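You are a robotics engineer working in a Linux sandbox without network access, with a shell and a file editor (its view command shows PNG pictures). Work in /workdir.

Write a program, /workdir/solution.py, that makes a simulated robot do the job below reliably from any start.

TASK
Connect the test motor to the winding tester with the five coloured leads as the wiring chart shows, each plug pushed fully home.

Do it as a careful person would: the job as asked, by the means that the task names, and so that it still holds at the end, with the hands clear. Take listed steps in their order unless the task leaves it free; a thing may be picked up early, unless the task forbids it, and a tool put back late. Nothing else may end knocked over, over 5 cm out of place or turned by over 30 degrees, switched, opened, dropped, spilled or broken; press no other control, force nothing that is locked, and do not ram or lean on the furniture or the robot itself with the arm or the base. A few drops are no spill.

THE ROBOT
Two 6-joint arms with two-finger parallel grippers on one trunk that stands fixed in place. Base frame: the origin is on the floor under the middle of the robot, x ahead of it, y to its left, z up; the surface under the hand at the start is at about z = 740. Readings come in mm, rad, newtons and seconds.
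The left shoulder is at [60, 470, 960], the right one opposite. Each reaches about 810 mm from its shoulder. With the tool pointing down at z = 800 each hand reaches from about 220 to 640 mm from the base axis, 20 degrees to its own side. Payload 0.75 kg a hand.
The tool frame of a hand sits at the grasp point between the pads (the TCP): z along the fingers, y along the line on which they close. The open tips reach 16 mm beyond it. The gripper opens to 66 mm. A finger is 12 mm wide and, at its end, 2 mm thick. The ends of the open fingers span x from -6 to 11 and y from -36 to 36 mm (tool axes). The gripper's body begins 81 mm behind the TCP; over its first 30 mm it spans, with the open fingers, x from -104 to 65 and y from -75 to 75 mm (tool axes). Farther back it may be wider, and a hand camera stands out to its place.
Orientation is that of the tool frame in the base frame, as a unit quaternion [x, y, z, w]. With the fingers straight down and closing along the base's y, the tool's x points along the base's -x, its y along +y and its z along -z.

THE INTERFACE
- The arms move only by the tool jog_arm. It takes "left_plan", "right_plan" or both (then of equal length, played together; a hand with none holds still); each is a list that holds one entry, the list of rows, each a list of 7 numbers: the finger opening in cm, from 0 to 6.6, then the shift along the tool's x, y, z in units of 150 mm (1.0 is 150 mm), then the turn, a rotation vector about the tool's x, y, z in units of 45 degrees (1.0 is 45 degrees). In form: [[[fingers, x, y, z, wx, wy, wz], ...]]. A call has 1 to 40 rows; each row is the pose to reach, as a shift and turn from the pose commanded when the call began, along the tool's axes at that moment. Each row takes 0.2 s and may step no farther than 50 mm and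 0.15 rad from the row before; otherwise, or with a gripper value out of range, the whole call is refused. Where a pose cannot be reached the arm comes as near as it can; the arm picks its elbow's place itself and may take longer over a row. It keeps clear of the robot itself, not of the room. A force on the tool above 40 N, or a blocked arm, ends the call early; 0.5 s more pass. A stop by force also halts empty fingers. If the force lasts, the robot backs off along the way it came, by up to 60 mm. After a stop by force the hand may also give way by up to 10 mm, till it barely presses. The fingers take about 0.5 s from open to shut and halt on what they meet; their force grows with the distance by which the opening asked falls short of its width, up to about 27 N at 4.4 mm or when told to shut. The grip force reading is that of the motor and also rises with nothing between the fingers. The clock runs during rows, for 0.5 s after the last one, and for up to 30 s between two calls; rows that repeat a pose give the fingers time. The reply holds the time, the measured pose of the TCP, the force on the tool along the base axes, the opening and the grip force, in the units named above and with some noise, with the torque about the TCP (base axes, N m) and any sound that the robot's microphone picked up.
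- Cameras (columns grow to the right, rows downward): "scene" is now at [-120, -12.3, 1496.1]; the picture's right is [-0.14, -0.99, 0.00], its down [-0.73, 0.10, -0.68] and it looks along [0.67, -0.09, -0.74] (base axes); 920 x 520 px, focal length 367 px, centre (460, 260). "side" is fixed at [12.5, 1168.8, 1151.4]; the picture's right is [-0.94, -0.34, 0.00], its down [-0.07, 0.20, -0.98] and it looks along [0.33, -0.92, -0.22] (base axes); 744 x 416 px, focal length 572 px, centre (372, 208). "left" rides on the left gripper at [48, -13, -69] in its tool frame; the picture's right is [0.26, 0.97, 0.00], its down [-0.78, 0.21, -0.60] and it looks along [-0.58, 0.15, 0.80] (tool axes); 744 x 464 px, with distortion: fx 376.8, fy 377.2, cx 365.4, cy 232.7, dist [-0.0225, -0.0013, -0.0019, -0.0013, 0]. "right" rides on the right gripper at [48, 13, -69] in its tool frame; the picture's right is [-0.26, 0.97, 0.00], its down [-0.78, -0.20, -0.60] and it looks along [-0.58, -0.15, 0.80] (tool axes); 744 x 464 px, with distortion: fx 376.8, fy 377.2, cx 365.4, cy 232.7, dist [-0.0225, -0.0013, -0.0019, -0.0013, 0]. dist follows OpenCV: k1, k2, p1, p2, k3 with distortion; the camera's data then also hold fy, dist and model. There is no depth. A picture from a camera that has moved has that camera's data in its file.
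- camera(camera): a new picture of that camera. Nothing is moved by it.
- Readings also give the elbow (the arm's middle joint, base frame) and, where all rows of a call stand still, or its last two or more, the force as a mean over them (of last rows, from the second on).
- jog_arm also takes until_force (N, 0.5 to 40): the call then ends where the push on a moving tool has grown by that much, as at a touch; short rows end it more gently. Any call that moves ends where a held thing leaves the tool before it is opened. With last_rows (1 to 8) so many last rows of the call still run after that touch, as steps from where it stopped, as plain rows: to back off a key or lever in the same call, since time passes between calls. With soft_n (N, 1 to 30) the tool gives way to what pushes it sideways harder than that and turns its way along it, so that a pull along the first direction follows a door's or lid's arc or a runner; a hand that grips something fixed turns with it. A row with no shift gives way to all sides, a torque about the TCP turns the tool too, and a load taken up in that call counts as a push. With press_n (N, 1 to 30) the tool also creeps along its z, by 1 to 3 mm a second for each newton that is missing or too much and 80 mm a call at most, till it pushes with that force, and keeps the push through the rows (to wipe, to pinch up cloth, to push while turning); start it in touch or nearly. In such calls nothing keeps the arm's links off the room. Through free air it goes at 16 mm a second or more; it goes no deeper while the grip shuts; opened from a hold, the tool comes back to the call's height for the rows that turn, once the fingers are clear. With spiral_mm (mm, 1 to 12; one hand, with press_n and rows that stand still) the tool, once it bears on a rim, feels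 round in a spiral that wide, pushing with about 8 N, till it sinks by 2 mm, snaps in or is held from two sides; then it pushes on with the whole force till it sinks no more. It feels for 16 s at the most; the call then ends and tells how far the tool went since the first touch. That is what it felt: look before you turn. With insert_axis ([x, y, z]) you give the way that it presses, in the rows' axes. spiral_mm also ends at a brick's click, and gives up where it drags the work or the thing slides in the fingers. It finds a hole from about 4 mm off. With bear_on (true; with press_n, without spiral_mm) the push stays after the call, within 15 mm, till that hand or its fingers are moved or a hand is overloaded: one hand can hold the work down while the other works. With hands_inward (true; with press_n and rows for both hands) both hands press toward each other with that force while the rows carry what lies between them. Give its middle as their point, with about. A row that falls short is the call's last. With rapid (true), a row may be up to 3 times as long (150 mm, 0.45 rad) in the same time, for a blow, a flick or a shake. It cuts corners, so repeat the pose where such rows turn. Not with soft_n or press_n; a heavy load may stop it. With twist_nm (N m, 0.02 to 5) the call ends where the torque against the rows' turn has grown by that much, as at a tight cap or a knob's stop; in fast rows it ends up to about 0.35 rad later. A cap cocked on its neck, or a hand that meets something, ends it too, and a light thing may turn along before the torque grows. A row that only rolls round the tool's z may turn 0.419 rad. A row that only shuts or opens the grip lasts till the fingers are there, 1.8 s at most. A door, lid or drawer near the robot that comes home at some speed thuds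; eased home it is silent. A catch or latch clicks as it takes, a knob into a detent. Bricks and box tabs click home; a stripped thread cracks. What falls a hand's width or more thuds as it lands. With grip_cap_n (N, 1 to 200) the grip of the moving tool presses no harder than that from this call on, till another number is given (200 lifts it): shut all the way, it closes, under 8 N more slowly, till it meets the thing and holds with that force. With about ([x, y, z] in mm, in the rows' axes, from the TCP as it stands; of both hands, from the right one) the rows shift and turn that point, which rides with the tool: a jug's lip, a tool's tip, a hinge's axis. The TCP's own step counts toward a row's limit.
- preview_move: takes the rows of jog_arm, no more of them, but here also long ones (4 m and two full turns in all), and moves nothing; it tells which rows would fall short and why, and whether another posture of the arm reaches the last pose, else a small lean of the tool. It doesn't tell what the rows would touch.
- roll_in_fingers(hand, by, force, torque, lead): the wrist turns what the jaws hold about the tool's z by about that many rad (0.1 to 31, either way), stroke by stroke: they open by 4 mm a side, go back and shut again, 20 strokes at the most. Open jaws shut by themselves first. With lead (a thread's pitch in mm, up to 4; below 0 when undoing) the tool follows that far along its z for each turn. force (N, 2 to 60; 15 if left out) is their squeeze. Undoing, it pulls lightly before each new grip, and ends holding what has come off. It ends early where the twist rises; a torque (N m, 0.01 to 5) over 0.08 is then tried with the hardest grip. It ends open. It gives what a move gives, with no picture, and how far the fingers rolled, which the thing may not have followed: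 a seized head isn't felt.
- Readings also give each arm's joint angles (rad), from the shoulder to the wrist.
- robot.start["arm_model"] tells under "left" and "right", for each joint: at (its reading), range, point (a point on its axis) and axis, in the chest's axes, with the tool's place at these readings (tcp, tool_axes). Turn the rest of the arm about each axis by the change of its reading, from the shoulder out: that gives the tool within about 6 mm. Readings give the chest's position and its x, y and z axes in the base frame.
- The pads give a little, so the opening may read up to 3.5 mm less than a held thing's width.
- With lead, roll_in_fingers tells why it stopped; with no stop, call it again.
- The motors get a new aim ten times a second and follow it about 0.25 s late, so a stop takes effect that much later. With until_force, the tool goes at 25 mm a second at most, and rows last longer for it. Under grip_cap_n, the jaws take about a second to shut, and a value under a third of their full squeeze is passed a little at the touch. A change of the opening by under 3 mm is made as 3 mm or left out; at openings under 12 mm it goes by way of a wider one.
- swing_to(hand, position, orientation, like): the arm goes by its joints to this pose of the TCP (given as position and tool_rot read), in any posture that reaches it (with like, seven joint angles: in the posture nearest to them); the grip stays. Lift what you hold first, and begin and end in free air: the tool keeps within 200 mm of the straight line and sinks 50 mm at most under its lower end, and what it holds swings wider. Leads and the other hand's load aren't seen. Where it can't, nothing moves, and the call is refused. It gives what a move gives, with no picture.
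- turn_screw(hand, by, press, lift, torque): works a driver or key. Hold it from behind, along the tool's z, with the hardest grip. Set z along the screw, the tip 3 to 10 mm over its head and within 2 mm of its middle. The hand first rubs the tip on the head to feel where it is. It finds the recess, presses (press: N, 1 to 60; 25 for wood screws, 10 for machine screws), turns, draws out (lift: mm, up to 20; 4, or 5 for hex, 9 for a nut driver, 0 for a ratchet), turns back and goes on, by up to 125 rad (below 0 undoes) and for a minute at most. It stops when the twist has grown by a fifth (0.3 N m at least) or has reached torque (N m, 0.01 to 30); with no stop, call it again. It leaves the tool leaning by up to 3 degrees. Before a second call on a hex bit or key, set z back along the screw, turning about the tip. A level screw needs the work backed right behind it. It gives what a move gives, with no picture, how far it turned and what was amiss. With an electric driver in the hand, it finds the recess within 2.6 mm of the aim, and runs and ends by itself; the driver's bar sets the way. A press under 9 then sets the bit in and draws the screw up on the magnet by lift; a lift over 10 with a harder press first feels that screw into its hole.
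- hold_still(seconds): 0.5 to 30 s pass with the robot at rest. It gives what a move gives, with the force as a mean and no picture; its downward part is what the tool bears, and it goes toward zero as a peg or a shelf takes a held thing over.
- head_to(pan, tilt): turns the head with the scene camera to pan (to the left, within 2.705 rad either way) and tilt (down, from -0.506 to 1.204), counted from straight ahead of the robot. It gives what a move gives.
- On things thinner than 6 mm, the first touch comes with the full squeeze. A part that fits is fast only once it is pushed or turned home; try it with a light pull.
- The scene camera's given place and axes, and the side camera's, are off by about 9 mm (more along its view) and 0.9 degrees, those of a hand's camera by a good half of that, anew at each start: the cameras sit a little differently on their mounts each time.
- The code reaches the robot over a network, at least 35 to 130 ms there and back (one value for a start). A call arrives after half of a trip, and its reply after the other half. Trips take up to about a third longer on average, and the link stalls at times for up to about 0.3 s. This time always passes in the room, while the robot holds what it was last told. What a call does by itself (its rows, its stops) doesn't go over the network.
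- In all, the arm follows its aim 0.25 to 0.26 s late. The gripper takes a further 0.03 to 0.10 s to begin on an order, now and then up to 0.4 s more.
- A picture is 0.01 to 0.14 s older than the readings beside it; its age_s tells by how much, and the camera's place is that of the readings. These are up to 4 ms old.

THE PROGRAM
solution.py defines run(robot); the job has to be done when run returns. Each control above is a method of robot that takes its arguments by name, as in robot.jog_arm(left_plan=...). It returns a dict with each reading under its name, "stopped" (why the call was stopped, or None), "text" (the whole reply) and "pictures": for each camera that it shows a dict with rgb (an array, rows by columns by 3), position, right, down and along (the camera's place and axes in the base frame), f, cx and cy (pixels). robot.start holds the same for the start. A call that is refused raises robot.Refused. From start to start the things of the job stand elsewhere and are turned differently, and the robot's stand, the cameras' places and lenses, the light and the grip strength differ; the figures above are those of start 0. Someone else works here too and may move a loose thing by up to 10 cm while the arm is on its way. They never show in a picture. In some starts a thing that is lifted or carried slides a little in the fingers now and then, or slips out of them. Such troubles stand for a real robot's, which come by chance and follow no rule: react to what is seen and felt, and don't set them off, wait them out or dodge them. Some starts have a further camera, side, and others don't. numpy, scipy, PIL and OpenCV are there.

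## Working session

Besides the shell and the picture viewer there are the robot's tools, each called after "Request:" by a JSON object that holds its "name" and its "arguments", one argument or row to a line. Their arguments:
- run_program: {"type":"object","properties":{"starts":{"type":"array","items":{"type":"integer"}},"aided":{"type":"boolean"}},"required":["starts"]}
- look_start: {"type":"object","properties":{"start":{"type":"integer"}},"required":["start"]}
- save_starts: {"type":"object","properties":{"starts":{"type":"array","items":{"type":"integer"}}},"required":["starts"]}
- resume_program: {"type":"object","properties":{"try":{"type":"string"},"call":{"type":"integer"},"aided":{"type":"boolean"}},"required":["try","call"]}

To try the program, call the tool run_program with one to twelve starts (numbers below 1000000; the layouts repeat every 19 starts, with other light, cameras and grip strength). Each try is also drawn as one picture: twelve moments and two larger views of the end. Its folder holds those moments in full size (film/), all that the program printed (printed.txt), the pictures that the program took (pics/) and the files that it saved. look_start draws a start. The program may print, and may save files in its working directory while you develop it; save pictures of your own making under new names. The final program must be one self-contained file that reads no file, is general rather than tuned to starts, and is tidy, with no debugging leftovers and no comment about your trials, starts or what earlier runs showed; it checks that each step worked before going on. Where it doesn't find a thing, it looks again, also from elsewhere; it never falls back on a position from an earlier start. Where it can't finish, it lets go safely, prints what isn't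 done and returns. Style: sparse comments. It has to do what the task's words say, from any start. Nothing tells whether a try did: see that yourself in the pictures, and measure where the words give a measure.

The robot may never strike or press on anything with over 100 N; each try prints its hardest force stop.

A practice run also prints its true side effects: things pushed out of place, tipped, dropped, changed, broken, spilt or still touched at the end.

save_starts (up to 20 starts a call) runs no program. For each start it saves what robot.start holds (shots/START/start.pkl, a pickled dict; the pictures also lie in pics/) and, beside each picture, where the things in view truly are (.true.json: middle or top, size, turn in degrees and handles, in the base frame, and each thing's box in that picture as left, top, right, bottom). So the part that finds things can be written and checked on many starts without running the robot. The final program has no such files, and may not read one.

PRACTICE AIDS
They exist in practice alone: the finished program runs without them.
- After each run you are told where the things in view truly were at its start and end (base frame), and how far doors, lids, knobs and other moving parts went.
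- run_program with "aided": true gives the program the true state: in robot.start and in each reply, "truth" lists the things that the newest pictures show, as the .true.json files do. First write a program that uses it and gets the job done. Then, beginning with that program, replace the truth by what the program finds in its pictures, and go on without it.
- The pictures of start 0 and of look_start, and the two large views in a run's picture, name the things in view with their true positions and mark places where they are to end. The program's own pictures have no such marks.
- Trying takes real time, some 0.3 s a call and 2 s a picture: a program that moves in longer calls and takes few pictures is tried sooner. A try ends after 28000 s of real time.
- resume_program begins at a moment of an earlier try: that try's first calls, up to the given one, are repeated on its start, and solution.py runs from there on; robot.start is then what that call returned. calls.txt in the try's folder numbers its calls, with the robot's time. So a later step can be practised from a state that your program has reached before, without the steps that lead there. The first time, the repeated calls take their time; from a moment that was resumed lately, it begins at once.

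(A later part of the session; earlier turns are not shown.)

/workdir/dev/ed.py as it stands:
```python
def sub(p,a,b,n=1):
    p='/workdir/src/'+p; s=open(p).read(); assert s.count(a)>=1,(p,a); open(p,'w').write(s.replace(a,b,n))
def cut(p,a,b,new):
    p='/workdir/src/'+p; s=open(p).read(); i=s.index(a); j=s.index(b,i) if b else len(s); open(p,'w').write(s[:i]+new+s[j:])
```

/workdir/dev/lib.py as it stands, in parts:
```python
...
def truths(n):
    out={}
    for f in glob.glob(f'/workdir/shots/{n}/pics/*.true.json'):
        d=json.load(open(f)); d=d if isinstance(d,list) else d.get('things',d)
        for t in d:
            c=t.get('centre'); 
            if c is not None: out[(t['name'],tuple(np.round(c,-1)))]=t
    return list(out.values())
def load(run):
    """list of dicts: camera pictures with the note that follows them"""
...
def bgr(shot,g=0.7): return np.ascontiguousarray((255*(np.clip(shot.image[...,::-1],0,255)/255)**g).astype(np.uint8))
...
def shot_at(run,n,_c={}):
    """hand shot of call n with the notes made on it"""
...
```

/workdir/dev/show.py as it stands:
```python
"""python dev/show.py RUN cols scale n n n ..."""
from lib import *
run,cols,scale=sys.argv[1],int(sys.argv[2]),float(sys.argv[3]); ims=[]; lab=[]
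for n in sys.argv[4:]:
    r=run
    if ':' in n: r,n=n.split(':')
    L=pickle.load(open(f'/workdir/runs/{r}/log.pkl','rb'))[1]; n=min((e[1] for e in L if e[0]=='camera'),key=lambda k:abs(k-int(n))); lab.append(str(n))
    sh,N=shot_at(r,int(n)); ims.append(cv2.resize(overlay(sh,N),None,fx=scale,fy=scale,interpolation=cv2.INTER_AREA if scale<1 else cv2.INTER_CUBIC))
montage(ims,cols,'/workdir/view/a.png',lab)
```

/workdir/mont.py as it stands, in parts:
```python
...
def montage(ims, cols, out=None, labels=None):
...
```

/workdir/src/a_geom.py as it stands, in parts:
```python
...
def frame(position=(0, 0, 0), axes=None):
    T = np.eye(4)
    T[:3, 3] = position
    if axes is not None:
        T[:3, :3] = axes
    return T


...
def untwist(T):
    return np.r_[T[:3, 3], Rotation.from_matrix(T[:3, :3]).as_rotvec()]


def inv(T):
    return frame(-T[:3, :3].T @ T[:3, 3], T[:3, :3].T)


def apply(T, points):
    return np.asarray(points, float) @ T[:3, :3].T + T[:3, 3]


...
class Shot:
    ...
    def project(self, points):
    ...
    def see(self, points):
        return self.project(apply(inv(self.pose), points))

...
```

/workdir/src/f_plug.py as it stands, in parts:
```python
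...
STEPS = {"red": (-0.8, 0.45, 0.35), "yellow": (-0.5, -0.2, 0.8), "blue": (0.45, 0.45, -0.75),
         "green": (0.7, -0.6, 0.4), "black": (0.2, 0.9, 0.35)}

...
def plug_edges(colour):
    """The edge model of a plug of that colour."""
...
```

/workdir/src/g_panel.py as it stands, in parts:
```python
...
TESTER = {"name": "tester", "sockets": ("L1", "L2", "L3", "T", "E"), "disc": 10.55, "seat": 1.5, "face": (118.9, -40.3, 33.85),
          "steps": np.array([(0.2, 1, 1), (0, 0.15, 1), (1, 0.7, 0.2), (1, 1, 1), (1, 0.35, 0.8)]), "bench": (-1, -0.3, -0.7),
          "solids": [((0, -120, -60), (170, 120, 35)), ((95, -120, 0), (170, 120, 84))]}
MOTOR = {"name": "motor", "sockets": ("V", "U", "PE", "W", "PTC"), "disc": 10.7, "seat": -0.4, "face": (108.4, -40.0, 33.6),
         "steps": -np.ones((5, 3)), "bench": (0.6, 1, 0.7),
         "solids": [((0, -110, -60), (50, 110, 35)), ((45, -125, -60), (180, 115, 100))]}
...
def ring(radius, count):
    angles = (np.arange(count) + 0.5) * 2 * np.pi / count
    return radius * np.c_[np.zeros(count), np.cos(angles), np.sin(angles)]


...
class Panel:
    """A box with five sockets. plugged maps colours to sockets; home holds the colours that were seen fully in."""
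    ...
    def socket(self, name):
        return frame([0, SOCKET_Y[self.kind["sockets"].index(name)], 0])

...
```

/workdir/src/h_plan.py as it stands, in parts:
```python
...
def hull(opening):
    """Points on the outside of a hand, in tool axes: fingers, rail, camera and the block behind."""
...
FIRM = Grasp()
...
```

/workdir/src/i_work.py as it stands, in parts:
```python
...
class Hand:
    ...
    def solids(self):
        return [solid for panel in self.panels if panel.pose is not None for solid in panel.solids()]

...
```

```bash
cd /workdir/dev && python - <<'E'
from ed import *
sub('f_plug.py','"black": (0.2, 0.9, 0.35)','"black": (-0.1, 0.95, 0.15)')
import pickle
R=pickle.load(open('s4.pkl','rb'))[(-0.1,0.95,0.15)]; data=pickle.load(open('s2.pkl','rb'))
print([(d[0],d[1],round(a[2],2),round(a[3],2)) for d,a in zip(data,R) if not a[0] and a[2]<.4])
E
cd ..; awk '$1>=99 && $1<=170' runs/027_start27/notes.txt | grep -v survey | cut -c1-170;  awk '$1>=556 && $1<=570' runs/027_start29/notes.txt | cut -c1-170; cd dev; python show.py 027_start27 3 0.7 101 106 113 121 133 138 153 161 027_start29:558 027_start29:561 027_start29:563 027_start29:670
```

```text
[('024_start2', 630, 0, 0), ('024_start2', 644, 0.23, 0.54), ('024_start2', 658, 0.27, 0.51), ('024_start2', 708, 0.23, 0.66), ('027_start29', 165, 0.3, 0.68), ('027_start33', 59, 0.37, 0.77)]
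99 r job blue W set()
101 r sight blue score 1.00 plug [ 514. -251.  747.] -87 0.99/146
101 r ground [22. 22.] gap_to 0.00
101 r shift plug [ 514. -251.  747.] -87 place [ 530. -239.  747.] -20 grasp [-17.  -3.  12.] -2
104 r sight blue score 1.00 plug [ 514. -251.  747.] -87 0.84/102
106 r sight blue score 1.00 plug [ 511. -251.  746.] -89 0.77/94
108 r down [-0.7 -2.6  5.8] F [-3. -2.  2.]
109 r down [-1.7 -0.8  1.3] F [-3. -1.  2.]
110 r down [-2.2  1.   1.2] F [-1.  2.  6.]
111 r down [-2.2  0.7  1.1] F [1. 1. 9.]
114 r feel blue 0.82/70 [1.4 0.3 5.5] [-15. -26.  -4.] gap 13.8
116 r down [ 1.6 -1.7  6.2] F [-4. -1.  1.]
117 r down [ 1.7 -0.6  2.6] F [-3. -1.  0.]
118 r down [ 1.1 -0.1  0.1] F [-3. -1.  1.]
123 r sight blue score 0.90 plug [ 533. -240.  746.] -21 0.76/107
124    !! None stopped in row 3 (right hand): the force on the tool passed its limit at 40 N (the readings are from after the stop); the commanded pose is now the measure
124 r trouble the arm was stopped
128 r job blue W set()
130 r sight blue score 0.99 plug [ 535. -245.  745.] -39 0.91/134
130 r size {None: 3}
131 r job blue W set()
133 r sight blue score 0.99 plug [ 530. -248.  746.] -44 0.90/132
133 r ground [22. 22.] gap_to 0.00
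133 r shift plug [ 531. -249.  747.] -44 place [ 535. -242.  747.] -20 grasp [-17.  -3.  12.] -2
136 r sight blue score 1.00 plug [ 531. -249.  747.] -44 0.83/101
138 r sight blue score 0.99 plug [ 528. -250.  748.] -46 0.84/102
140 r down [-0.7 -1.3  5.6] F [-3. -1.  2.]
141 r down [ 0.7 -0.8  1.8] F [-2. -2.  2.]
142 r down [ 0.8 -0.2  0.2] F [-2. -2.  1.]
145 r feel blue 0.81/66 [-0.4  0.2  4.1] [-14. -25.  -3.] gap 13.9
147 r down [ 1.  -3.3  6.2] F [-3. -3.  2.]
148 r down [ 1.7 -1.3  4.3] F [-3. -2.  4.]
149 r down [ 2.2 -0.5  4.3] F [-5. -4.  5.]
150 r down [2.6 0.4 4.1] F [-4. -3.  6.]
155 r sight blue score 0.88 plug [ 537. -242.  751.] -21 0.84/112
156 r down [-0.9  0.2  5.6] F [-3. -2.  2.]
157 r down [-0.9  0.2  5.2] F [-8. -7.  7.]
158 r down [-0.   0.6  4.5] F [-9. -8. 11.]
161 r feel blue 0.76/79 [ 0.4 -0.1 -4. ] [1. 2. 0.] gap 14.5
161 r trouble the blue plug has slid in the fingers
163 r down [-0.5  1.   6.7] F [-2. -2.  1.]
164 r down [-0.2  0.   2.2] F [-3. -2.  1.]
165 r down [ 0.1  0.  -0.2] F [-3. -3.  2.]
170 r job red U set()
556 r job black PTC set()
558 r sight black score 0.89 plug [ 521. -319.  739.] -79 0.80/116
558 r ground [22. 22.] gap_to 0.00
558 r shift plug [ 522. -319.  738.] -79 place [ 524. -299.  738.] -20 grasp [-19.  -7.  14.] 174
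562 r sight black score 0.70 plug [ 522. -319.  738.] -79 0.83/101
564 r sight black score 0.79 plug [ 522. -333.  744.] -81 0.71/86
566 r down [-0.6 -2.5  5.3] F [-4. -0.  4.]
567 r down [-0.5 -1.6  5.1] F [-11.  -3.  13.]
567 r trouble something kept the fingers from the black plug
```

View /workdir/view/a.png

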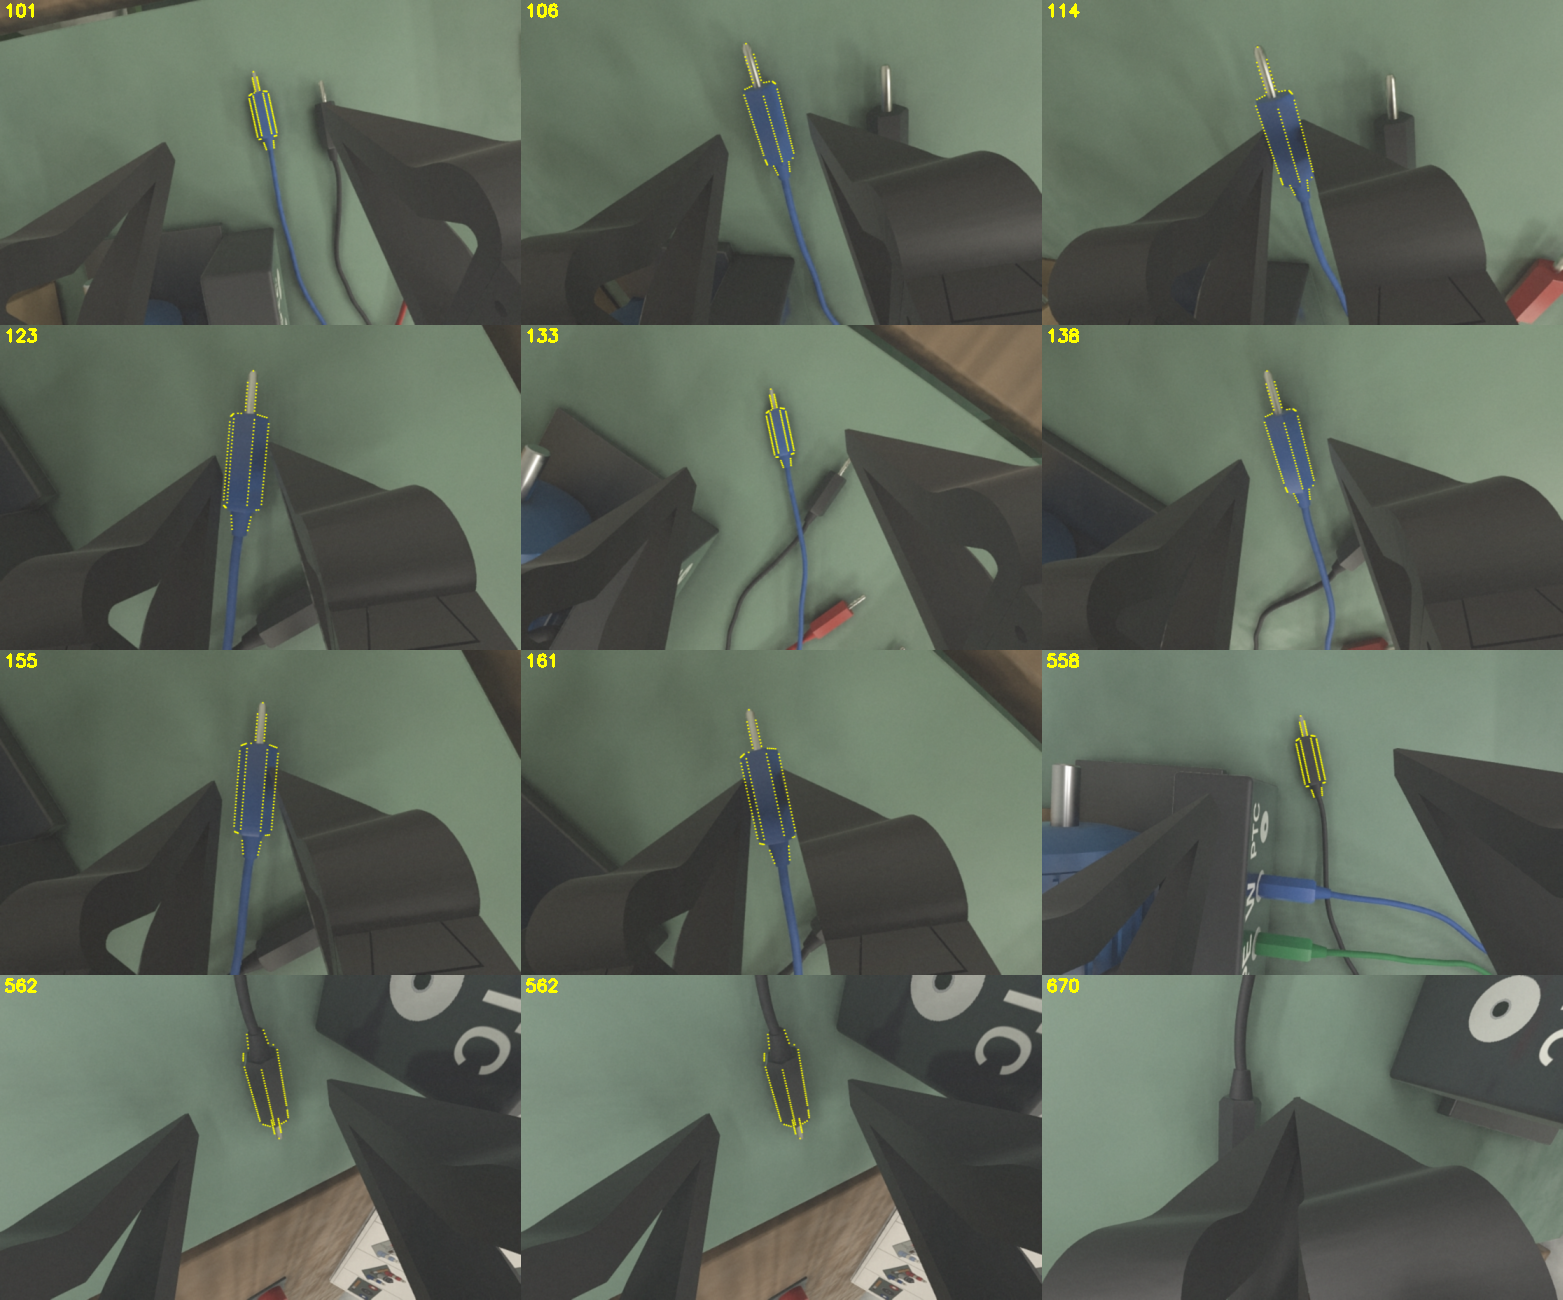

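```bash
cd /workdir/dev && cat > t1.py <<'E'
from lib import *
np.set_printoptions(precision=1,suppress=True,linewidth=200)
run,lo,hi=sys.argv[1],int(sys.argv[2]),int(sys.argv[3])
st,L=pickle.load(open(f'/workdir/runs/{run}/log.pkl','rb')); last=None
for e in L:
    if e[0]=='note': last=e[3]; continue
    if e[0]=='jog_arm' and lo<=e[1]<=hi:
        s=last['side']; r=e[3]; T=frame(r[s+'_position'],Rot.from_quat(r[s+'_tool_rot']).as_matrix()); H=hull(r[s+'_finger_gap']); P=apply(T,H); best=[]
        for a in last['all']:
            Pn=Panel(TESTER if a['side']=='left' else MOTOR); Pn.pose=a['ppose']; Pn.plugged=a['home']
            for k,(pose,l,h) in enumerate(Pn.solids()):
                loc=apply(inv(pose),P); d=np.linalg.norm(np.maximum(np.maximum(l-loc,loc-h),0),axis=1); best.append((d.min().round(1),a['side'][0]+str(k),H[d.argmin()].round(),loc[d.argmin()].round()))
        best.sort(key=lambda b:b[0])
        print(e[1],T[:3,3],'z',T[:3,2].round(2)*100,'low %.1f'%P[:,2].min(),'F',np.round(r[s+'_wrist_force']),'Tq',np.round(np.array(r[s+'_wrist_torque'])*10,1),*best[0],'|',*best[1][:2])
E
python t1.py 027_start27 115 126; python t1.py 027_start27 146 158; python t1.py 027_start29 561 568;  python t1.py 027_start29 640 668; python - <<'E'
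from lib import *
for t in truths(8):
    if 'motor' in t['name'] or 'tester' in t['name']: print(t)
E
```

```text
115 [ 508.8 -242.1  784.2] z [ 21.  17. -96.] low 766.1 F [ 3.  2. -2.] Tq [-0.3  0.3 -0.4] 41.5 r1 [ 14. -75. -81.] [  24. -160.  108.] | 73.0 r0
116 [ 514.2 -238.6  765.4] z [ 22.  18. -96.] low 747.3 F [-4. -1.  1.] Tq [-0.6  0.3  0. ] 36.2 r1 [ 14. -75. -81.] [  29. -157.   89.] | 57.8 r0
117 [ 514.5 -237.7  761.9] z [ 22.  18. -96.] low 743.8 F [-3. -1.  0.] Tq [-0.4  0.6  0. ] 35.3 r1 [ 14. -75. -81.] [  29. -157.   86.] | 54.6 r0
118 [ 514.2 -237.   759.3] z [ 22.  18. -96.] low 741.1 F [-3. -1.  1.] Tq [-0.4  0.5  0.2] 35.0 r1 [ 14. -75. -81.] [  29. -156.   83.] | 52.4 r0
119 [ 514.1 -236.3  758.9] z [ 22.  18. -96.] low 739.8 F [-3. -2.  2.] Tq [-0.2 -0.3 -0.5] 34.0 r1 [ 14. -75. -81.] [  29. -155.   82.] | 51.4 r0
120 [ 512.8 -235.5  758.4] z [ 31.   5. -95.] low 739.9 F [ 3.  2. -2.] Tq [-0.3  0.2  0.1] 26.6 r1 [ 28. -75. -81.] [  32. -148.   80.] | 39.5 r0
121 [ 513.  -234.1  756.3] z [ 41.  -7. -91.] low 738.8 F [-0.  1.  3.] Tq [-0.2  0.4  0.1] 24.2 r1 [ 28. -75. -81.] [  23. -135.   72.] | 26.4 r0
122 [ 514.1 -230.6  756.6] z [ 49. -19. -85.] low 740.4 F [-2. -2.  2.] Tq [ 0.1 -0.2  0.1] 16.7 r0 [  1. -75. -81.] [  -4. -114.   51.] | 27.8 r1
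124 [ 509.  -233.8  762.5] z [ 40. -35. -85.] low 745.9 F [-3. -2.  4.] Tq [ 8.2 -2.5  4.7] 4.4 r0 [-26. -75. -81.] [  -3. -102.   38.] | 10.7 r1
125 [ 507.8 -234.3  761. ] z [ 40. -34. -85.] low 744.4 F [ 1.  2. -1.] Tq [ 0.  -0.5  0.7] 4.7 r0 [-26. -75. -81.] [  -4. -102.   37.] | 12.1 r1
126 [ 507.2 -233.5  884.9] z [ 41. -33. -85.] low 868.5 F [-0.  0. -2.] Tq [ 0.  -0.7 -0.3] 61.1 r1 [-10. -32. -26.] [   3. -161.  126.] | 97.0 r0
146 [ 514.6 -244.8  782.9] z [ 21.  17. -96.] low 764.9 F [-4. -1.  1.] Tq [ 0.1 -0.5 -0.6] 41.0 r1 [ 14. -75. -81.] [  30. -163.  106.] | 74.6 r0
147 [ 517.5 -242.6  765.8] z [ 21.  18. -96.] low 747.8 F [-3. -3.  2.] Tq [-0.6  0.2  0.1] 38.3 r1 [ 14. -75. -81.] [  33. -161.   89.] | 59.0 r0
148 [ 518.7 -241.   763.9] z [ 22.  18. -96.] low 745.9 F [-3. -2.  4.] Tq [ 0.   0.4 -0.2] 36.5 r1 [ 14. -75. -81.] [  33. -159.   88.] | 56.4 r0
149 [ 519.5 -240.5  763.9] z [ 22.  18. -96.] low 745.9 F [-5. -4.  5.] Tq [-0.5 -0.3  0.4] 35.8 r1 [ 14. -75. -81.] [  33. -159.   88.] | 55.8 r0
150 [ 520.3 -239.7  763.7] z [ 22.  18. -96.] low 745.7 F [-4. -3.  6.] Tq [-0.4  0.   0.1] 35.0 r1 [ 14. -75. -81.] [  34. -158.   88.] | 55.1 r0
151 [ 520.7 -239.2  763.8] z [ 23.  18. -96.] low 744.5 F [-0.  1.  0.] Tq [-0.4  0.4 -0.2] 34.4 r1 [ 14. -75. -81.] [  34. -158.   88.] | 54.8 r0
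152 [ 517.4 -236.3  762.9] z [ 31.   6. -95.] low 744.2 F [ 4.  1. -2.] Tq [-0.2  0.3  0.3] 25.5 r1 [ 28. -75. -81.] [  35. -148.   85.] | 42.4 r0
153 [ 517.3 -235.9  762.4] z [ 41.  -7. -91.] low 744.8 F [1. 0. 1.] Tq [0.2 0.2 0.3] 22.0 r1 [ 28. -75. -81.] [  26. -137.   79.] | 30.6 r0
154 [ 517.6 -232.7  762.6] z [ 49. -18. -85.] low 746.4 F [-2. -2.  2.] Tq [-0.1  0.  -0.1] 19.5 r0 [-13. -75. -81.] [ -13. -113.   49.] | 25.2 r1
156 [ 518.2 -235.4  760.3] z [ 42. -32. -85.] low 744.2 F [-3. -2.  2.] Tq [ 0.6 -0.5  1.2] 4.4 r0 [-26. -75. -81.] [   5. -105.   39.] | 7.5 r1
157 [ 518.2 -235.4  759.9] z [ 42. -32. -85.] low 743.7 F [-8. -7.  7.] Tq [10.1 -3.8  6.4] 3.7 r0 [-40. -75. -81.] [ -4. -98.  32.] | 7.6 r1
158 [ 519.1 -235.6  759.2] z [ 42. -32. -85.] low 743.0 F [-9. -8. 11.] Tq [11.8 -3.8  6.4] 2.3 r0 [-40. -75. -81.] [ -2. -98.  31.] | 7.8 r1
561 [ 494.7 -303.9  780.3] z [ 47. -12. -87.] low 753.4 F [-2. -1.  2.] Tq [-0.4  0.5  0. ] 11.3 r0 [ 7. 30.  9.] [ -10. -115.   12.] | 51.7 r1
563 [ 504.4 -317.5  771.6] z [ 47. -14. -87.] low 747.9 F [-2. -1.  1.] Tq [-0.5  0.3 -0.1] 10.5 r0 [ 19.  37. -26.] [ -10. -112.   35.] | 46.1 r1
565 [ 504.7 -317.4  771.6] z [ 47. -14. -87.] low 750.5 F [-3. -2.  1.] Tq [-0.2 -0.2 -0.2] 15.4 r0 [ 19.  32. -26.] [ -15. -113.   32.] | 45.8 r1
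566 [ 510.7 -319.5  761.1] z [ 47. -13. -87.] low 740.0 F [-4. -0.  4.] Tq [-0.1  0.9 -0.2] 10.6 r0 [ 19.  32. -26.] [  -9. -115.   22.] | 39.3 r1
567 [ 511.5 -319.4  761. ] z [ 48. -13. -87.] low 739.8 F [-11.  -3.  13.] Tq [0.7 3.  1. ] 9.8 r0 [ 19.  32. -26.] [  -9. -115.   22.] | 39.0 r1
568 [ 511.6 -319.3  761. ] z [ 48. -13. -87.] low 739.8 F [-13.  -2.  12.] Tq [0.1 3.1 0.7] 9.7 r0 [ 19.  32. -26.] [  -9. -114.   22.] | 38.8 r1
641 [ 505.4 -318.5  773.1] z [ 46. -14. -87.] low 752.0 F [-3. -1.  1.] Tq [ 0.5 -0.3 -0.3] 14.6 r0 [ 19.  32. -26.] [ -14. -114.   34.] | 45.0 r1
642 [ 509.8 -318.2  761.2] z [ 46. -14. -87.] low 740.1 F [-1. -2.  2.] Tq [-0.5  0.  -0.1] 10.3 r0 [ 19.  32. -26.] [ -10. -114.   22.] | 39.0 r1
643 [ 510.3 -318.1  761.1] z [ 46. -14. -87.] low 740.0 F [-10.  -2.  10.] Tq [0.6 2.5 0.6] 9.6 r0 [ 19.  32. -26.] [  -9. -114.   22.] | 38.7 r1
644 [ 513.1 -317.5  761.3] z [ 47. -13. -87.] low 742.7 F [-4. -1.  5.] Tq [-0.6  0.2 -0.3] 12.2 r0 [ 19.  26. -26.] [ -11. -114.   20.] | 36.7 r1
645 [ 501.1 -319.1  778.1] z [ 46. -14. -88.] low 759.5 F [ 2.  2. -2.] Tq [ 0.4 -0.2  0.3] 23.8 r0 [ 19.  26. -26.] [ -23. -116.   36.] | 50.2 r1
647 [ 498.7 -319.7  780.8] z [ 34.  34. -88.] low 762.2 F [ 3.  2. -1.] Tq [ 0.5  0.  -0.1] 31.2 r0 [-14.  20. -12.] [ -18. -135.   32.] | 54.1 r1
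648 [ 503.  -315.   765.6] z [ 34.  35. -87.] low 747.0 F [-3. -1.  4.] Tq [0.4 0.3 0.2] 25.6 r0 [-19.  26. -26.] [ -13. -132.   32.] | 46.6 r1
649 [ 506.1 -313.   765.3] z [ 35.  35. -87.] low 746.7 F [-4. -2.  8.] Tq [ 0.5 -0.2 -0.3] 22.4 r0 [-17.  23. -19.] [ -11. -130.   24.] | 44.5 r1
650 [ 507.7 -311.7  765.1] z [ 35.  35. -87.] low 746.5 F [-5. -3. 10.] Tq [0.3 0.  0. ] 20.4 r0 [-14.  20. -12.] [ -10. -128.   16.] | 43.6 r1
651 [ 507.4 -310.9  763.5] z [ 35.  34. -87.] low 742.8 F [-6. -4.  9.] Tq [-0.8  1.2  0.4] 16.1 r0 [-19.  31. -26.] [  -9. -124.   32.] | 43.8 r1
652 [ 503.2 -306.7  878.2] z [ 35.  35. -87.] low 857.6 F [-2. -1. -2.] Tq [-0.1 -0.4  0.3] 62.7 r0 [ -5. -13.  16.] [ -24. -133.   88.] | 63.4 r1
653 [ 477.6 -303.7  862.9] z [ 39.  -8. -92.] low 836.4 F [0. 1. 0.] Tq [-0.2  0.2 -0.6] 56.0 r0 [ -5. -35.  16.] [ -26. -103.   85.] | 65.0 r1
654 [ 482.7 -297.1  868.8] z [ 50. -17. -85.] low 852.5 F [-0. -0.  2.] Tq [ 0.4  0.2 -0.1] 58.1 r0 [  5. -35.  16.] [-32. -88.  83.] | 77.1 r1
656 [ 447.9 -321.6  842.4] z [ 29.  13. -95.] low 825.3 F [ 2.  0. -2.] Tq [-0.4  0.2  0.6] 86.7 r0 [ -5. -27.  16.] [ -61. -167.   60.] | 95.5 r9
657 [ 458.9 -342.3  855. ] z [ 37.  29. -88.] low 828.2 F [ 4.  0. -0.] Tq [-0.3  0.4  0.5] 76.3 r0 [ 5. 27. 16.] [ -47. -146.   83.] | 91.1 r1
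658 [ 492.7 -330.7  789.8] z [ 37.  30. -88.] low 762.8 F [-2. -0.  1.] Tq [0.3 0.6 0.2] 27.9 r0 [10. 33.  2.] [ -16. -133.   33.] | 56.4 r1
660 [ 534.2 -311.1  763.6] z [-26.   4. -96.] low 742.8 F [-12.  -9.   5.] Tq [ 4.8 -4.6 -3.4] 0.0 r1 [-22. -40. -32.] [  54. -124.   12.] | 14.2 r0
661 [ 546.3 -347.4  774.9] z [-38. -28. -88.] low 751.1 F [-2. -6.  0.] Tq [ 0.7  1.5 -5.2] 0.0 r1 [-22. -41. -32.] [  54. -124.   12.] | 10.5 r0
663 [ 545.5 -346.9  775.3] z [-38. -28. -88.] low 754.2 F [-1. -7. -0.] Tq [ 0.6  0.4 -4.8] 0.0 r1 [-24. -38. -39.] [  52. -120.   19.] | 6.7 r0
664 [ 530.1 -280.4  763.2] z [ 11.  40. -91.] low 742.8 F [ 5. -2.  3.] Tq [-1.  -0.2  1.8] 0.0 r0 [-5. 14. 16.] [  2. -86. -20.] | 0.0 r1
665 [ 504.8 -313.5  764.8] z [ 34.  32. -88.] low 744.0 F [ 3.  1. -0.] Tq [-0.3  0.2  0.4] 20.0 r0 [ 5. 14. 16.] [ -14. -124.  -14.] | 33.4 r1
666 [ 511.9 -319.3  762.9] z [ 35.  32. -88.] low 742.0 F [-5. -0.  6.] Tq [-0.1  0.8 -0.4] 18.2 r0 [ 16.  28. -19.] [ -13. -123.   23.] | 31.7 r1
667 [ 512.1 -319.2  762.8] z [ 35.  32. -88.] low 741.8 F [-7. -2. 10.] Tq [-0.4  2.2  0.1] 17.8 r0 [ 16.  29. -19.] [ -13. -122.   23.] | 31.6 r1
668 [ 512.  -321.   758.3] z [ 35.  32. -88.] low 742.8 F [-1.  0.  1.] Tq [0.2 0.4 0.1] 29.5 r0 [ 16.  17. -19.] [ -21. -130.   13.] | 32.3 r1
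{'name': 'test motor', 'centre': [600.0, -27.0, 810.0], 'size': [240.0, 180.0, 140.0], 'yaw': -88.0, 'tilt': 0, 'foot_top_z': [740.0, 880.0], 'box': [12, 117, 238, 304]}
```

```bash
cd /workdir; awk '$1>=296 && $1<=402' runs/027_start6/notes.txt | cut -c1-120 | awk '$3!="feel" || NR%5==0' | head -80; cd dev; python show.py 027_start6 3 0.7 305 311 316 325 345 400
```

```text
300 l sight yellow score 0.72 plug [285. 309. 747.] 90 0.90/121
301 l down [-2.6 -2.5  6.4] F [ 0. -0. -2.]
302 l down [-0.3 -0.   2.2] F [ 2. -0.  1.]
303 l down [-0.  -0.   1.2] F [-3.  2. 10.]
306 l feel yellow 0.78/83 [-0.3  0.3 -0.9] [8. 1. 1.] gap 14.6
309 l view 0.85/266 roll 0.09 panel [538. 150. 777.] -5
311 l aim 1.00/170 [-21.1   0.1  41.5] L2
313 l feel yellow 0.77/82 [-0.2  0.3 -1.5] [8. 1. 1.] gap 14.6
313 l aim 1.00/54 [-11.3  -2.3  -2.4] L2
313 l bias [0. 0. 0.]
315 l aim 1.00/88 [-5.8 -0.1 -1.2] L2
317 l feel yellow 0.71/76 [-0.2  0.3 -2. ] [8. 1. 1.] gap 14.6
317 l aim 1.00/125 [-0.6 -0.9 -0. ] L2
318 l press force 0.00 lag 13.27 F [-6.  2.  2.]
319 l aim 0.98/128 [ 0.4 -0.6  0.2] L2
320 l press force 0.00 lag 14.36 F [-9.  4.  3.]
321 l aim 0.98/127 [ 0.4 -0.6  0. ] L2
322 l press force 1.50 lag 16.68 F [-11.   3.   4.]
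323 l aim 0.99/129 [ 0.4 -0.6 -0.2] L2
324 l press force 3.00 lag 20.82 F [-5.  1. -3.]
325 l aim 1.00/121 [ 1.   0.5 -4.1] L2
328 l aim 1.00/90 [-8.6 -0.1 -0.3] L2
328 l bias [0. 0. 0.]
330 l aim 1.00/90 [-6.9  1.2 -0.1] L2
332 l aim 0.99/127 [-1.9 -0.7  2. ] L2
334 l aim 1.00/90 [-8.8 -1.  -0.3] L2
336 l aim 1.00/100 [-5.2  0.4  0.8] L2
338 l feel yellow 0.72/76 [-0.3 -0.  -2.3] [ 8.  4. -0.] gap 14.6
338 l aim 1.00/114 [-2.2  0.4 -0.5] L2
339 l press force 0.00 lag 11.91 F [-2.  2.  1.]
340 l aim 0.98/126 [ 0.3 -0.4 -0.1] L2
341 l press force 0.00 lag 13.03 F [-7.  3.  3.]
342 l aim 0.98/127 [ 0.7 -0.5  0.1] L2
343 l press force 1.50 lag 15.30 F [-10.   5.   4.]
344 l aim 0.98/127 [ 0.8 -0.5  0.1] L2
345 l press force 3.00 lag 19.28 F [-8.  4.  1.]
346 l aim 0.99/123 [ 1.1 -0.7 -2. ] L2
347 l press force 4.50 lag 22.16 F [-9.  3.  2.]
348 l feel yellow 0.71/75 [-0.6 -0.2 -2.1] [ 9.  2. -1.] gap 14.6
348 l aim 0.99/122 [ 1.2 -0.7 -2.8] L2
349 l press force 6.00 lag 25.80 F [-9.  2.  0.]
350 l aim 1.00/119 [ 1.7 -0.9 -4.7] L2
352 l press force -0.10 lag 22.59 F [-1. -0. -2.]
353 l aim 1.00/86 [-8.3  1.4 -3.2] L2
355 l aim 0.99/91 [-8.8  0.   1.3] L2
355 l bias [ 0.   0.1 -1.5]
357 l aim 0.98/88 [-7.7  2.  -0.8] L2
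359 l aim 1.00/94 [-3.8 -0.5 -0.7] L2
360 l press force 0.00 lag 11.48 F [-3.  3.  2.]
361 l aim 0.97/110 [-1.3  0.2 -0.7] L2
362 l press force 0.00 lag 11.42 F [-2.  2.  0.]
363 l aim 0.97/117 [ 0.6 -1.  -1. ] L2
364 l press force 0.00 lag 13.35 F [-6.  3.  2.]
365 l aim 0.97/113 [ 0.6 -1.5 -1.3] L2
366 l press force 1.50 lag 15.19 F [-8.  5.  4.]
367 l feel yellow 0.66/57 [-1.  -0.2 -0.6] [15. -3. -1.] gap 14.3
367 l aim 0.97/116 [ 0.5 -1.5 -1. ] L2
368 l press force 3.00 lag 19.13 F [-6.  2.  2.]
369 l aim 0.97/112 [ 0.9 -2.4 -3.8] L2
372 l feel yellow 0.76/65 [-0.9 -1.1 -1.6] [16. -6. -1.] gap 14.0
372 l aim 1.00/67 [-11.5   0.9  -1.5] L2
372 l bias [ 0.  -0.1  1.5]
374 l aim 0.97/88 [-6.4  0.4  0.8] L2
376 l feel yellow 0.78/67 [-0.9 -0.9 -1.1] [16. -7. -1.] gap 14.0
376 l aim 0.96/95 [-3.3 -1.1  1.8] L2
377 l press force 0.00 lag 13.08 F [-3.  2.  1.]
378 l aim 0.95/103 [-2.  -0.6  1.3] L2
379 l press force 0.00 lag 12.79 F [-4.  1.  1.]
380 l aim 0.94/107 [-0.9 -0.4  1.9] L2
381 l press force 0.00 lag 13.49 F [-2.  2.  2.]
382 l aim 0.95/107 [-0.4 -1.5  1.3] L2
383 l press force 1.50 lag 15.41 F [-4.  1.  1.]
384 l aim 0.92/110 [ 0.2 -1.3  1.9] L2
385 l press force 1.50 lag 15.46 F [-7.  4.  2.]
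386 l feel yellow 0.76/66 [-1.  -0.7 -0.1] [16. -9.  0.] gap 14.0
386 l aim 0.95/113 [ 0.2 -1.3  2.1] L2
387 l press force 3.00 lag 19.51 F [-7.  2.  2.]
388 l aim 0.96/111 [ 0.3 -2.2  1.1] L2
389 l press force 4.50 lag 23.45 F [-7.  2.  1.]
390 l aim 0.94/102 [ 1.6 -2.1 -2.6] L2
```

View /workdir/view/a.png

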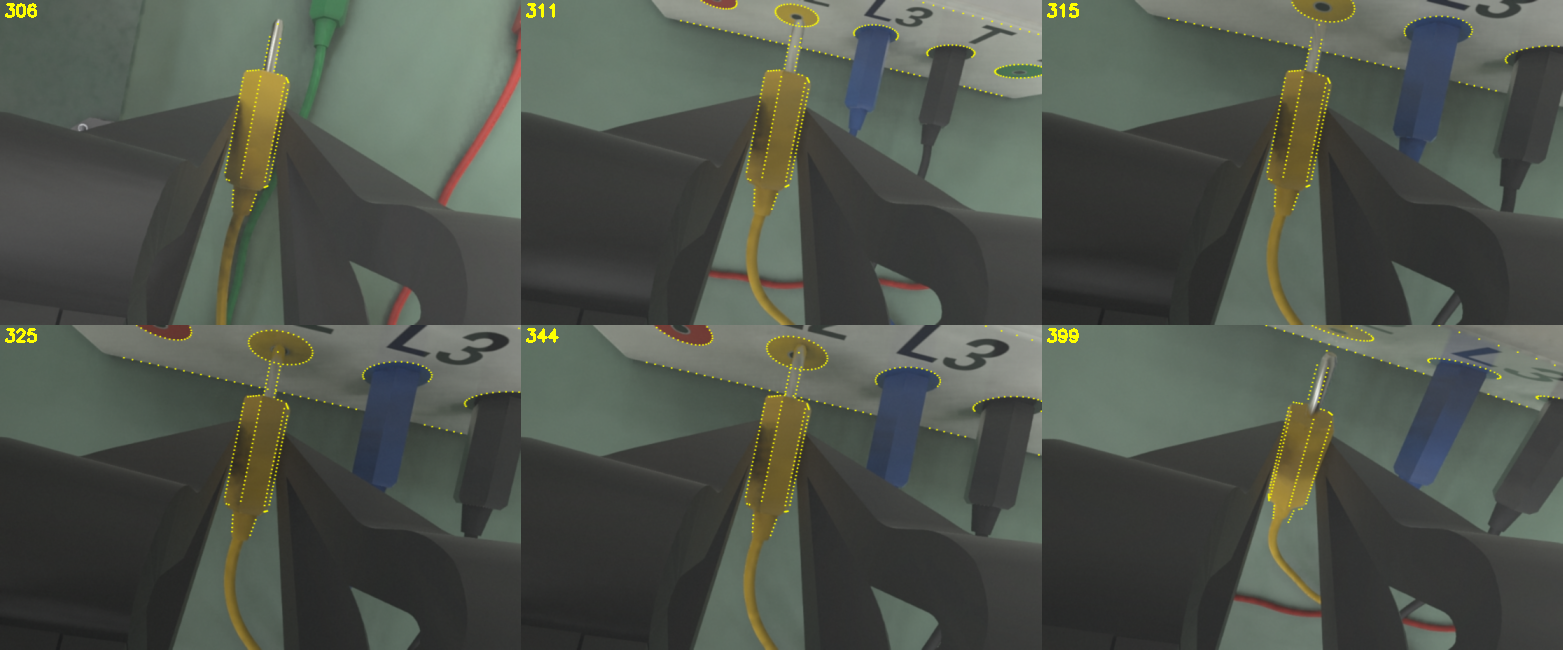

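```bash
cd /workdir/dev && cat > z1.py <<'E'
from lib import *
ims=[];lab=[]
for a in sys.argv[1:]:
    if ':' in a: run,a=a.split(':')
    n=int(a); sh,N=shot_at(run,n); A=N['aim']; Pn=Panel(TESTER if A['side']=='left' else MOTOR)
    S=A['panel']@Pn.socket(A['name']); P=A['pose']@A['held']; c=sh.see(S[:3,3]); s=5; w,h=76,90
    x=int(c[0]-w/2); y=int(max(0,c[1]-25)); im=cv2.resize(bgr(sh,.6)[y:y+h,x:x+w],None,fx=s,fy=s,interpolation=cv2.INTER_CUBIC)
    def dots(p,col):
        for q in sh.see(p): cv2.circle(im,tuple(np.round(((q-(x,y)+.5)*s-.5)*16).astype(int)),16,col,-1,cv2.LINE_AA,4)
    dots(apply(S,ring(2.5,16)),(0,0,255)); dots(apply(S,ring(Pn.kind['disc'],30)),(0,0,255)); dots(apply(P,[(k,0,0) for k in range(0,19,2)]),(0,255,0))
    ims.append(im); lab.append('%d %s'%(n,np.round(A['tip'],1)))
montage(ims,4,'/workdir/view/a.png',lab)
E
awk '$1>=425 && $1<=462 && $3=="aim"' ../runs/027_start6/notes.txt; python z1.py 027_start6:315 321 325 344 350 367 386 388
```

```text
433 l aim 1.00/148 [-19.8   4.3  42.4] L2
435 l aim 1.00/45 [-12.6   2.1  -1.9] L2
437 l aim 1.00/73 [-7.8  0.  -0.7] L2
439 l aim 1.00/78 [-6.6 -0.2 -1.2] L2
441 l aim 0.98/93 [-3.1 -0.6 -0.1] L2
443 l aim 0.98/97 [-2.  -0.4 -0.7] L2
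445 l aim 0.96/103 [-0.7 -0.2 -0.2] L2
447 l aim 0.96/108 [ 0.7 -1.  -1.1] L2
449 l aim 0.97/112 [ 1.6 -0.1 -1.9] L2
451 l aim 0.97/112 [ 1.7 -0.2 -2.2] L2
453 l aim 0.96/123 [ 3.  -0.2 -2.4] L2
455 l aim 0.95/127 [ 6.6 -0.3 -4.1] L2
457 l aim 0.93/153 [11.6 -0.2 -1.7] L2
459 l aim 0.93/155 [13.6 -0.1 -1.4] L2
461 l aim 0.87/134 [18.7 -0.1 -0.3] L2
```

View /workdir/view/a.png

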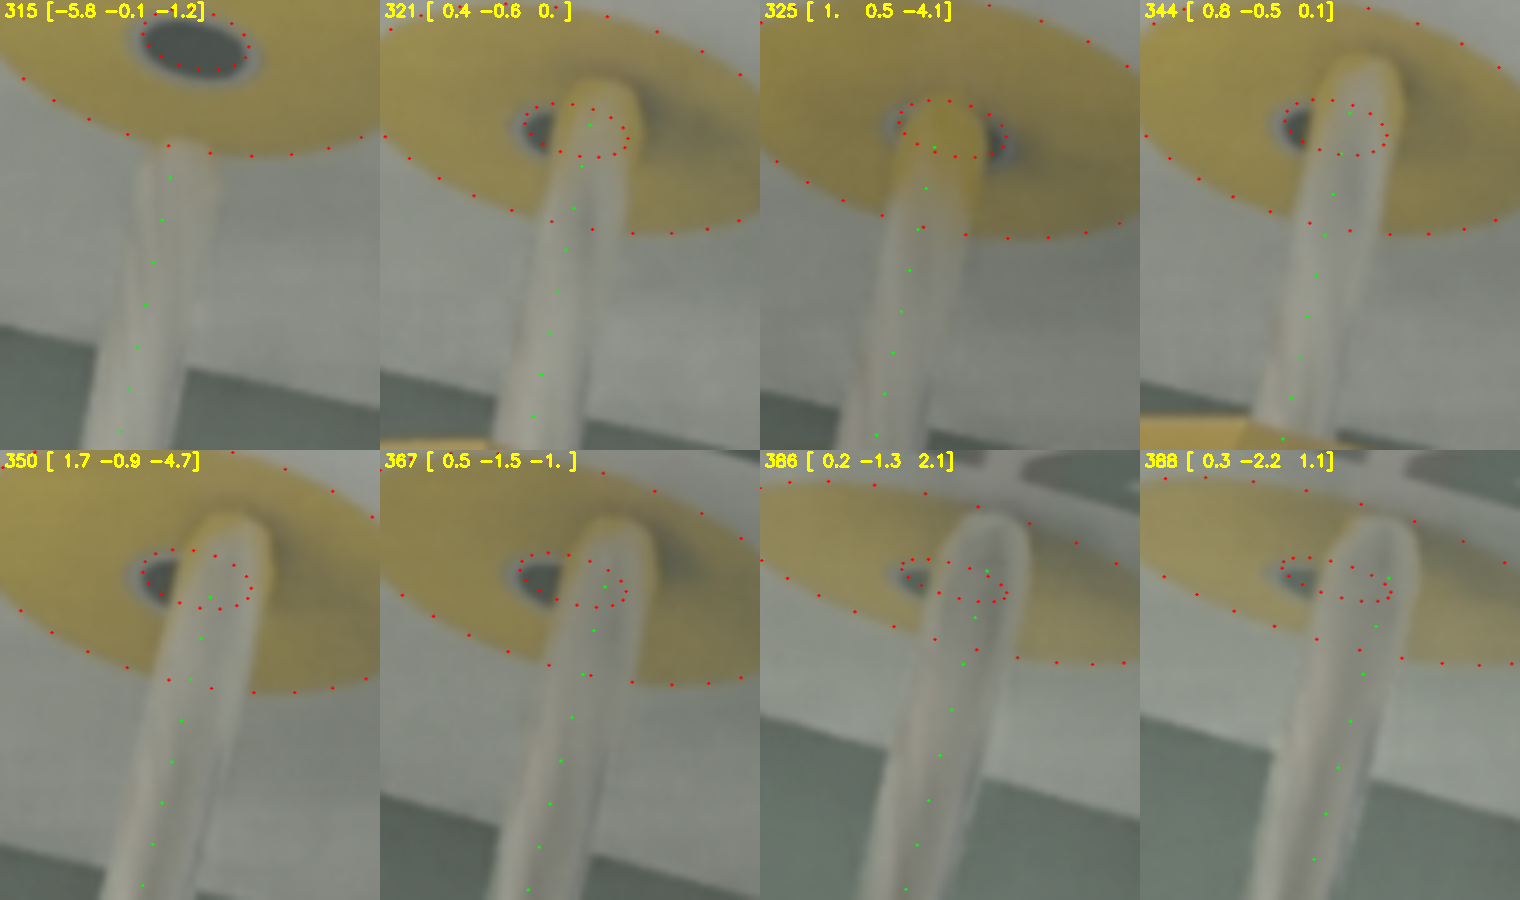

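```bash
cd /workdir/dev && cat > z2.py <<'E'
from lib import *
ims=[];lab=[]
for a in sys.argv[1:]:
    if ':' in a: run,a=a.split(':')
    n=int(a); sh,N=shot_at(run,n); A=N['feel']; P=A['fit']['pose']; c=sh.project(apply(P,[-14,0,0])); s=2.8; w,h=110,320
    x=int(c[0]-w/2); y=int(max(0,c[1]-150)); im=cv2.resize(bgr(sh,.6)[y:y+h,x:x+w],None,fx=s,fy=s,interpolation=cv2.INTER_CUBIC)
    for q in sh.project(apply(P,plug_edges(A['colour'])(inv(P)[:3,3])[0])): cv2.circle(im,tuple(np.round(((q-(x,y)+.5)*s-.5)*16).astype(int)),16,(255,0,255),-1,cv2.LINE_AA,4)
    d=untwist(FIRM.pose@A['mount']@P); ims.append(im); lab.append('%d %s %s'%(n,np.round(d[:3:2],1),np.degrees(d[3:5]).round()))
montage(ims,5,'/workdir/view/a.png',lab)
E
grep -n "l feel blue" ../runs/027_start6/notes.txt | sed -n '2,6p' | cut -c1-80; python z2.py 027_start6:306 309 315 344 441
```

```text
157:175 l feel blue 0.80/86 [ 0.3 -0.2 -0.6] [ 2.  1. -1.] gap 14.6
159:178 l feel blue 0.71/77 [ 0.5 -0.1 -1.3] [ 2.  2. -1.] gap 14.6
160:180 l feel blue 0.76/82 [ 0.4 -0.1 -0.9] [ 2.  1. -1.] gap 14.6
162:182 l feel blue 0.81/87 [ 0.3 -0.  -0.8] [ 2.  1. -1.] gap 14.6
165:184 l feel blue 0.81/87 [ 0.4 -0.  -0.7] [ 2.  1. -0.] gap 14.6
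```

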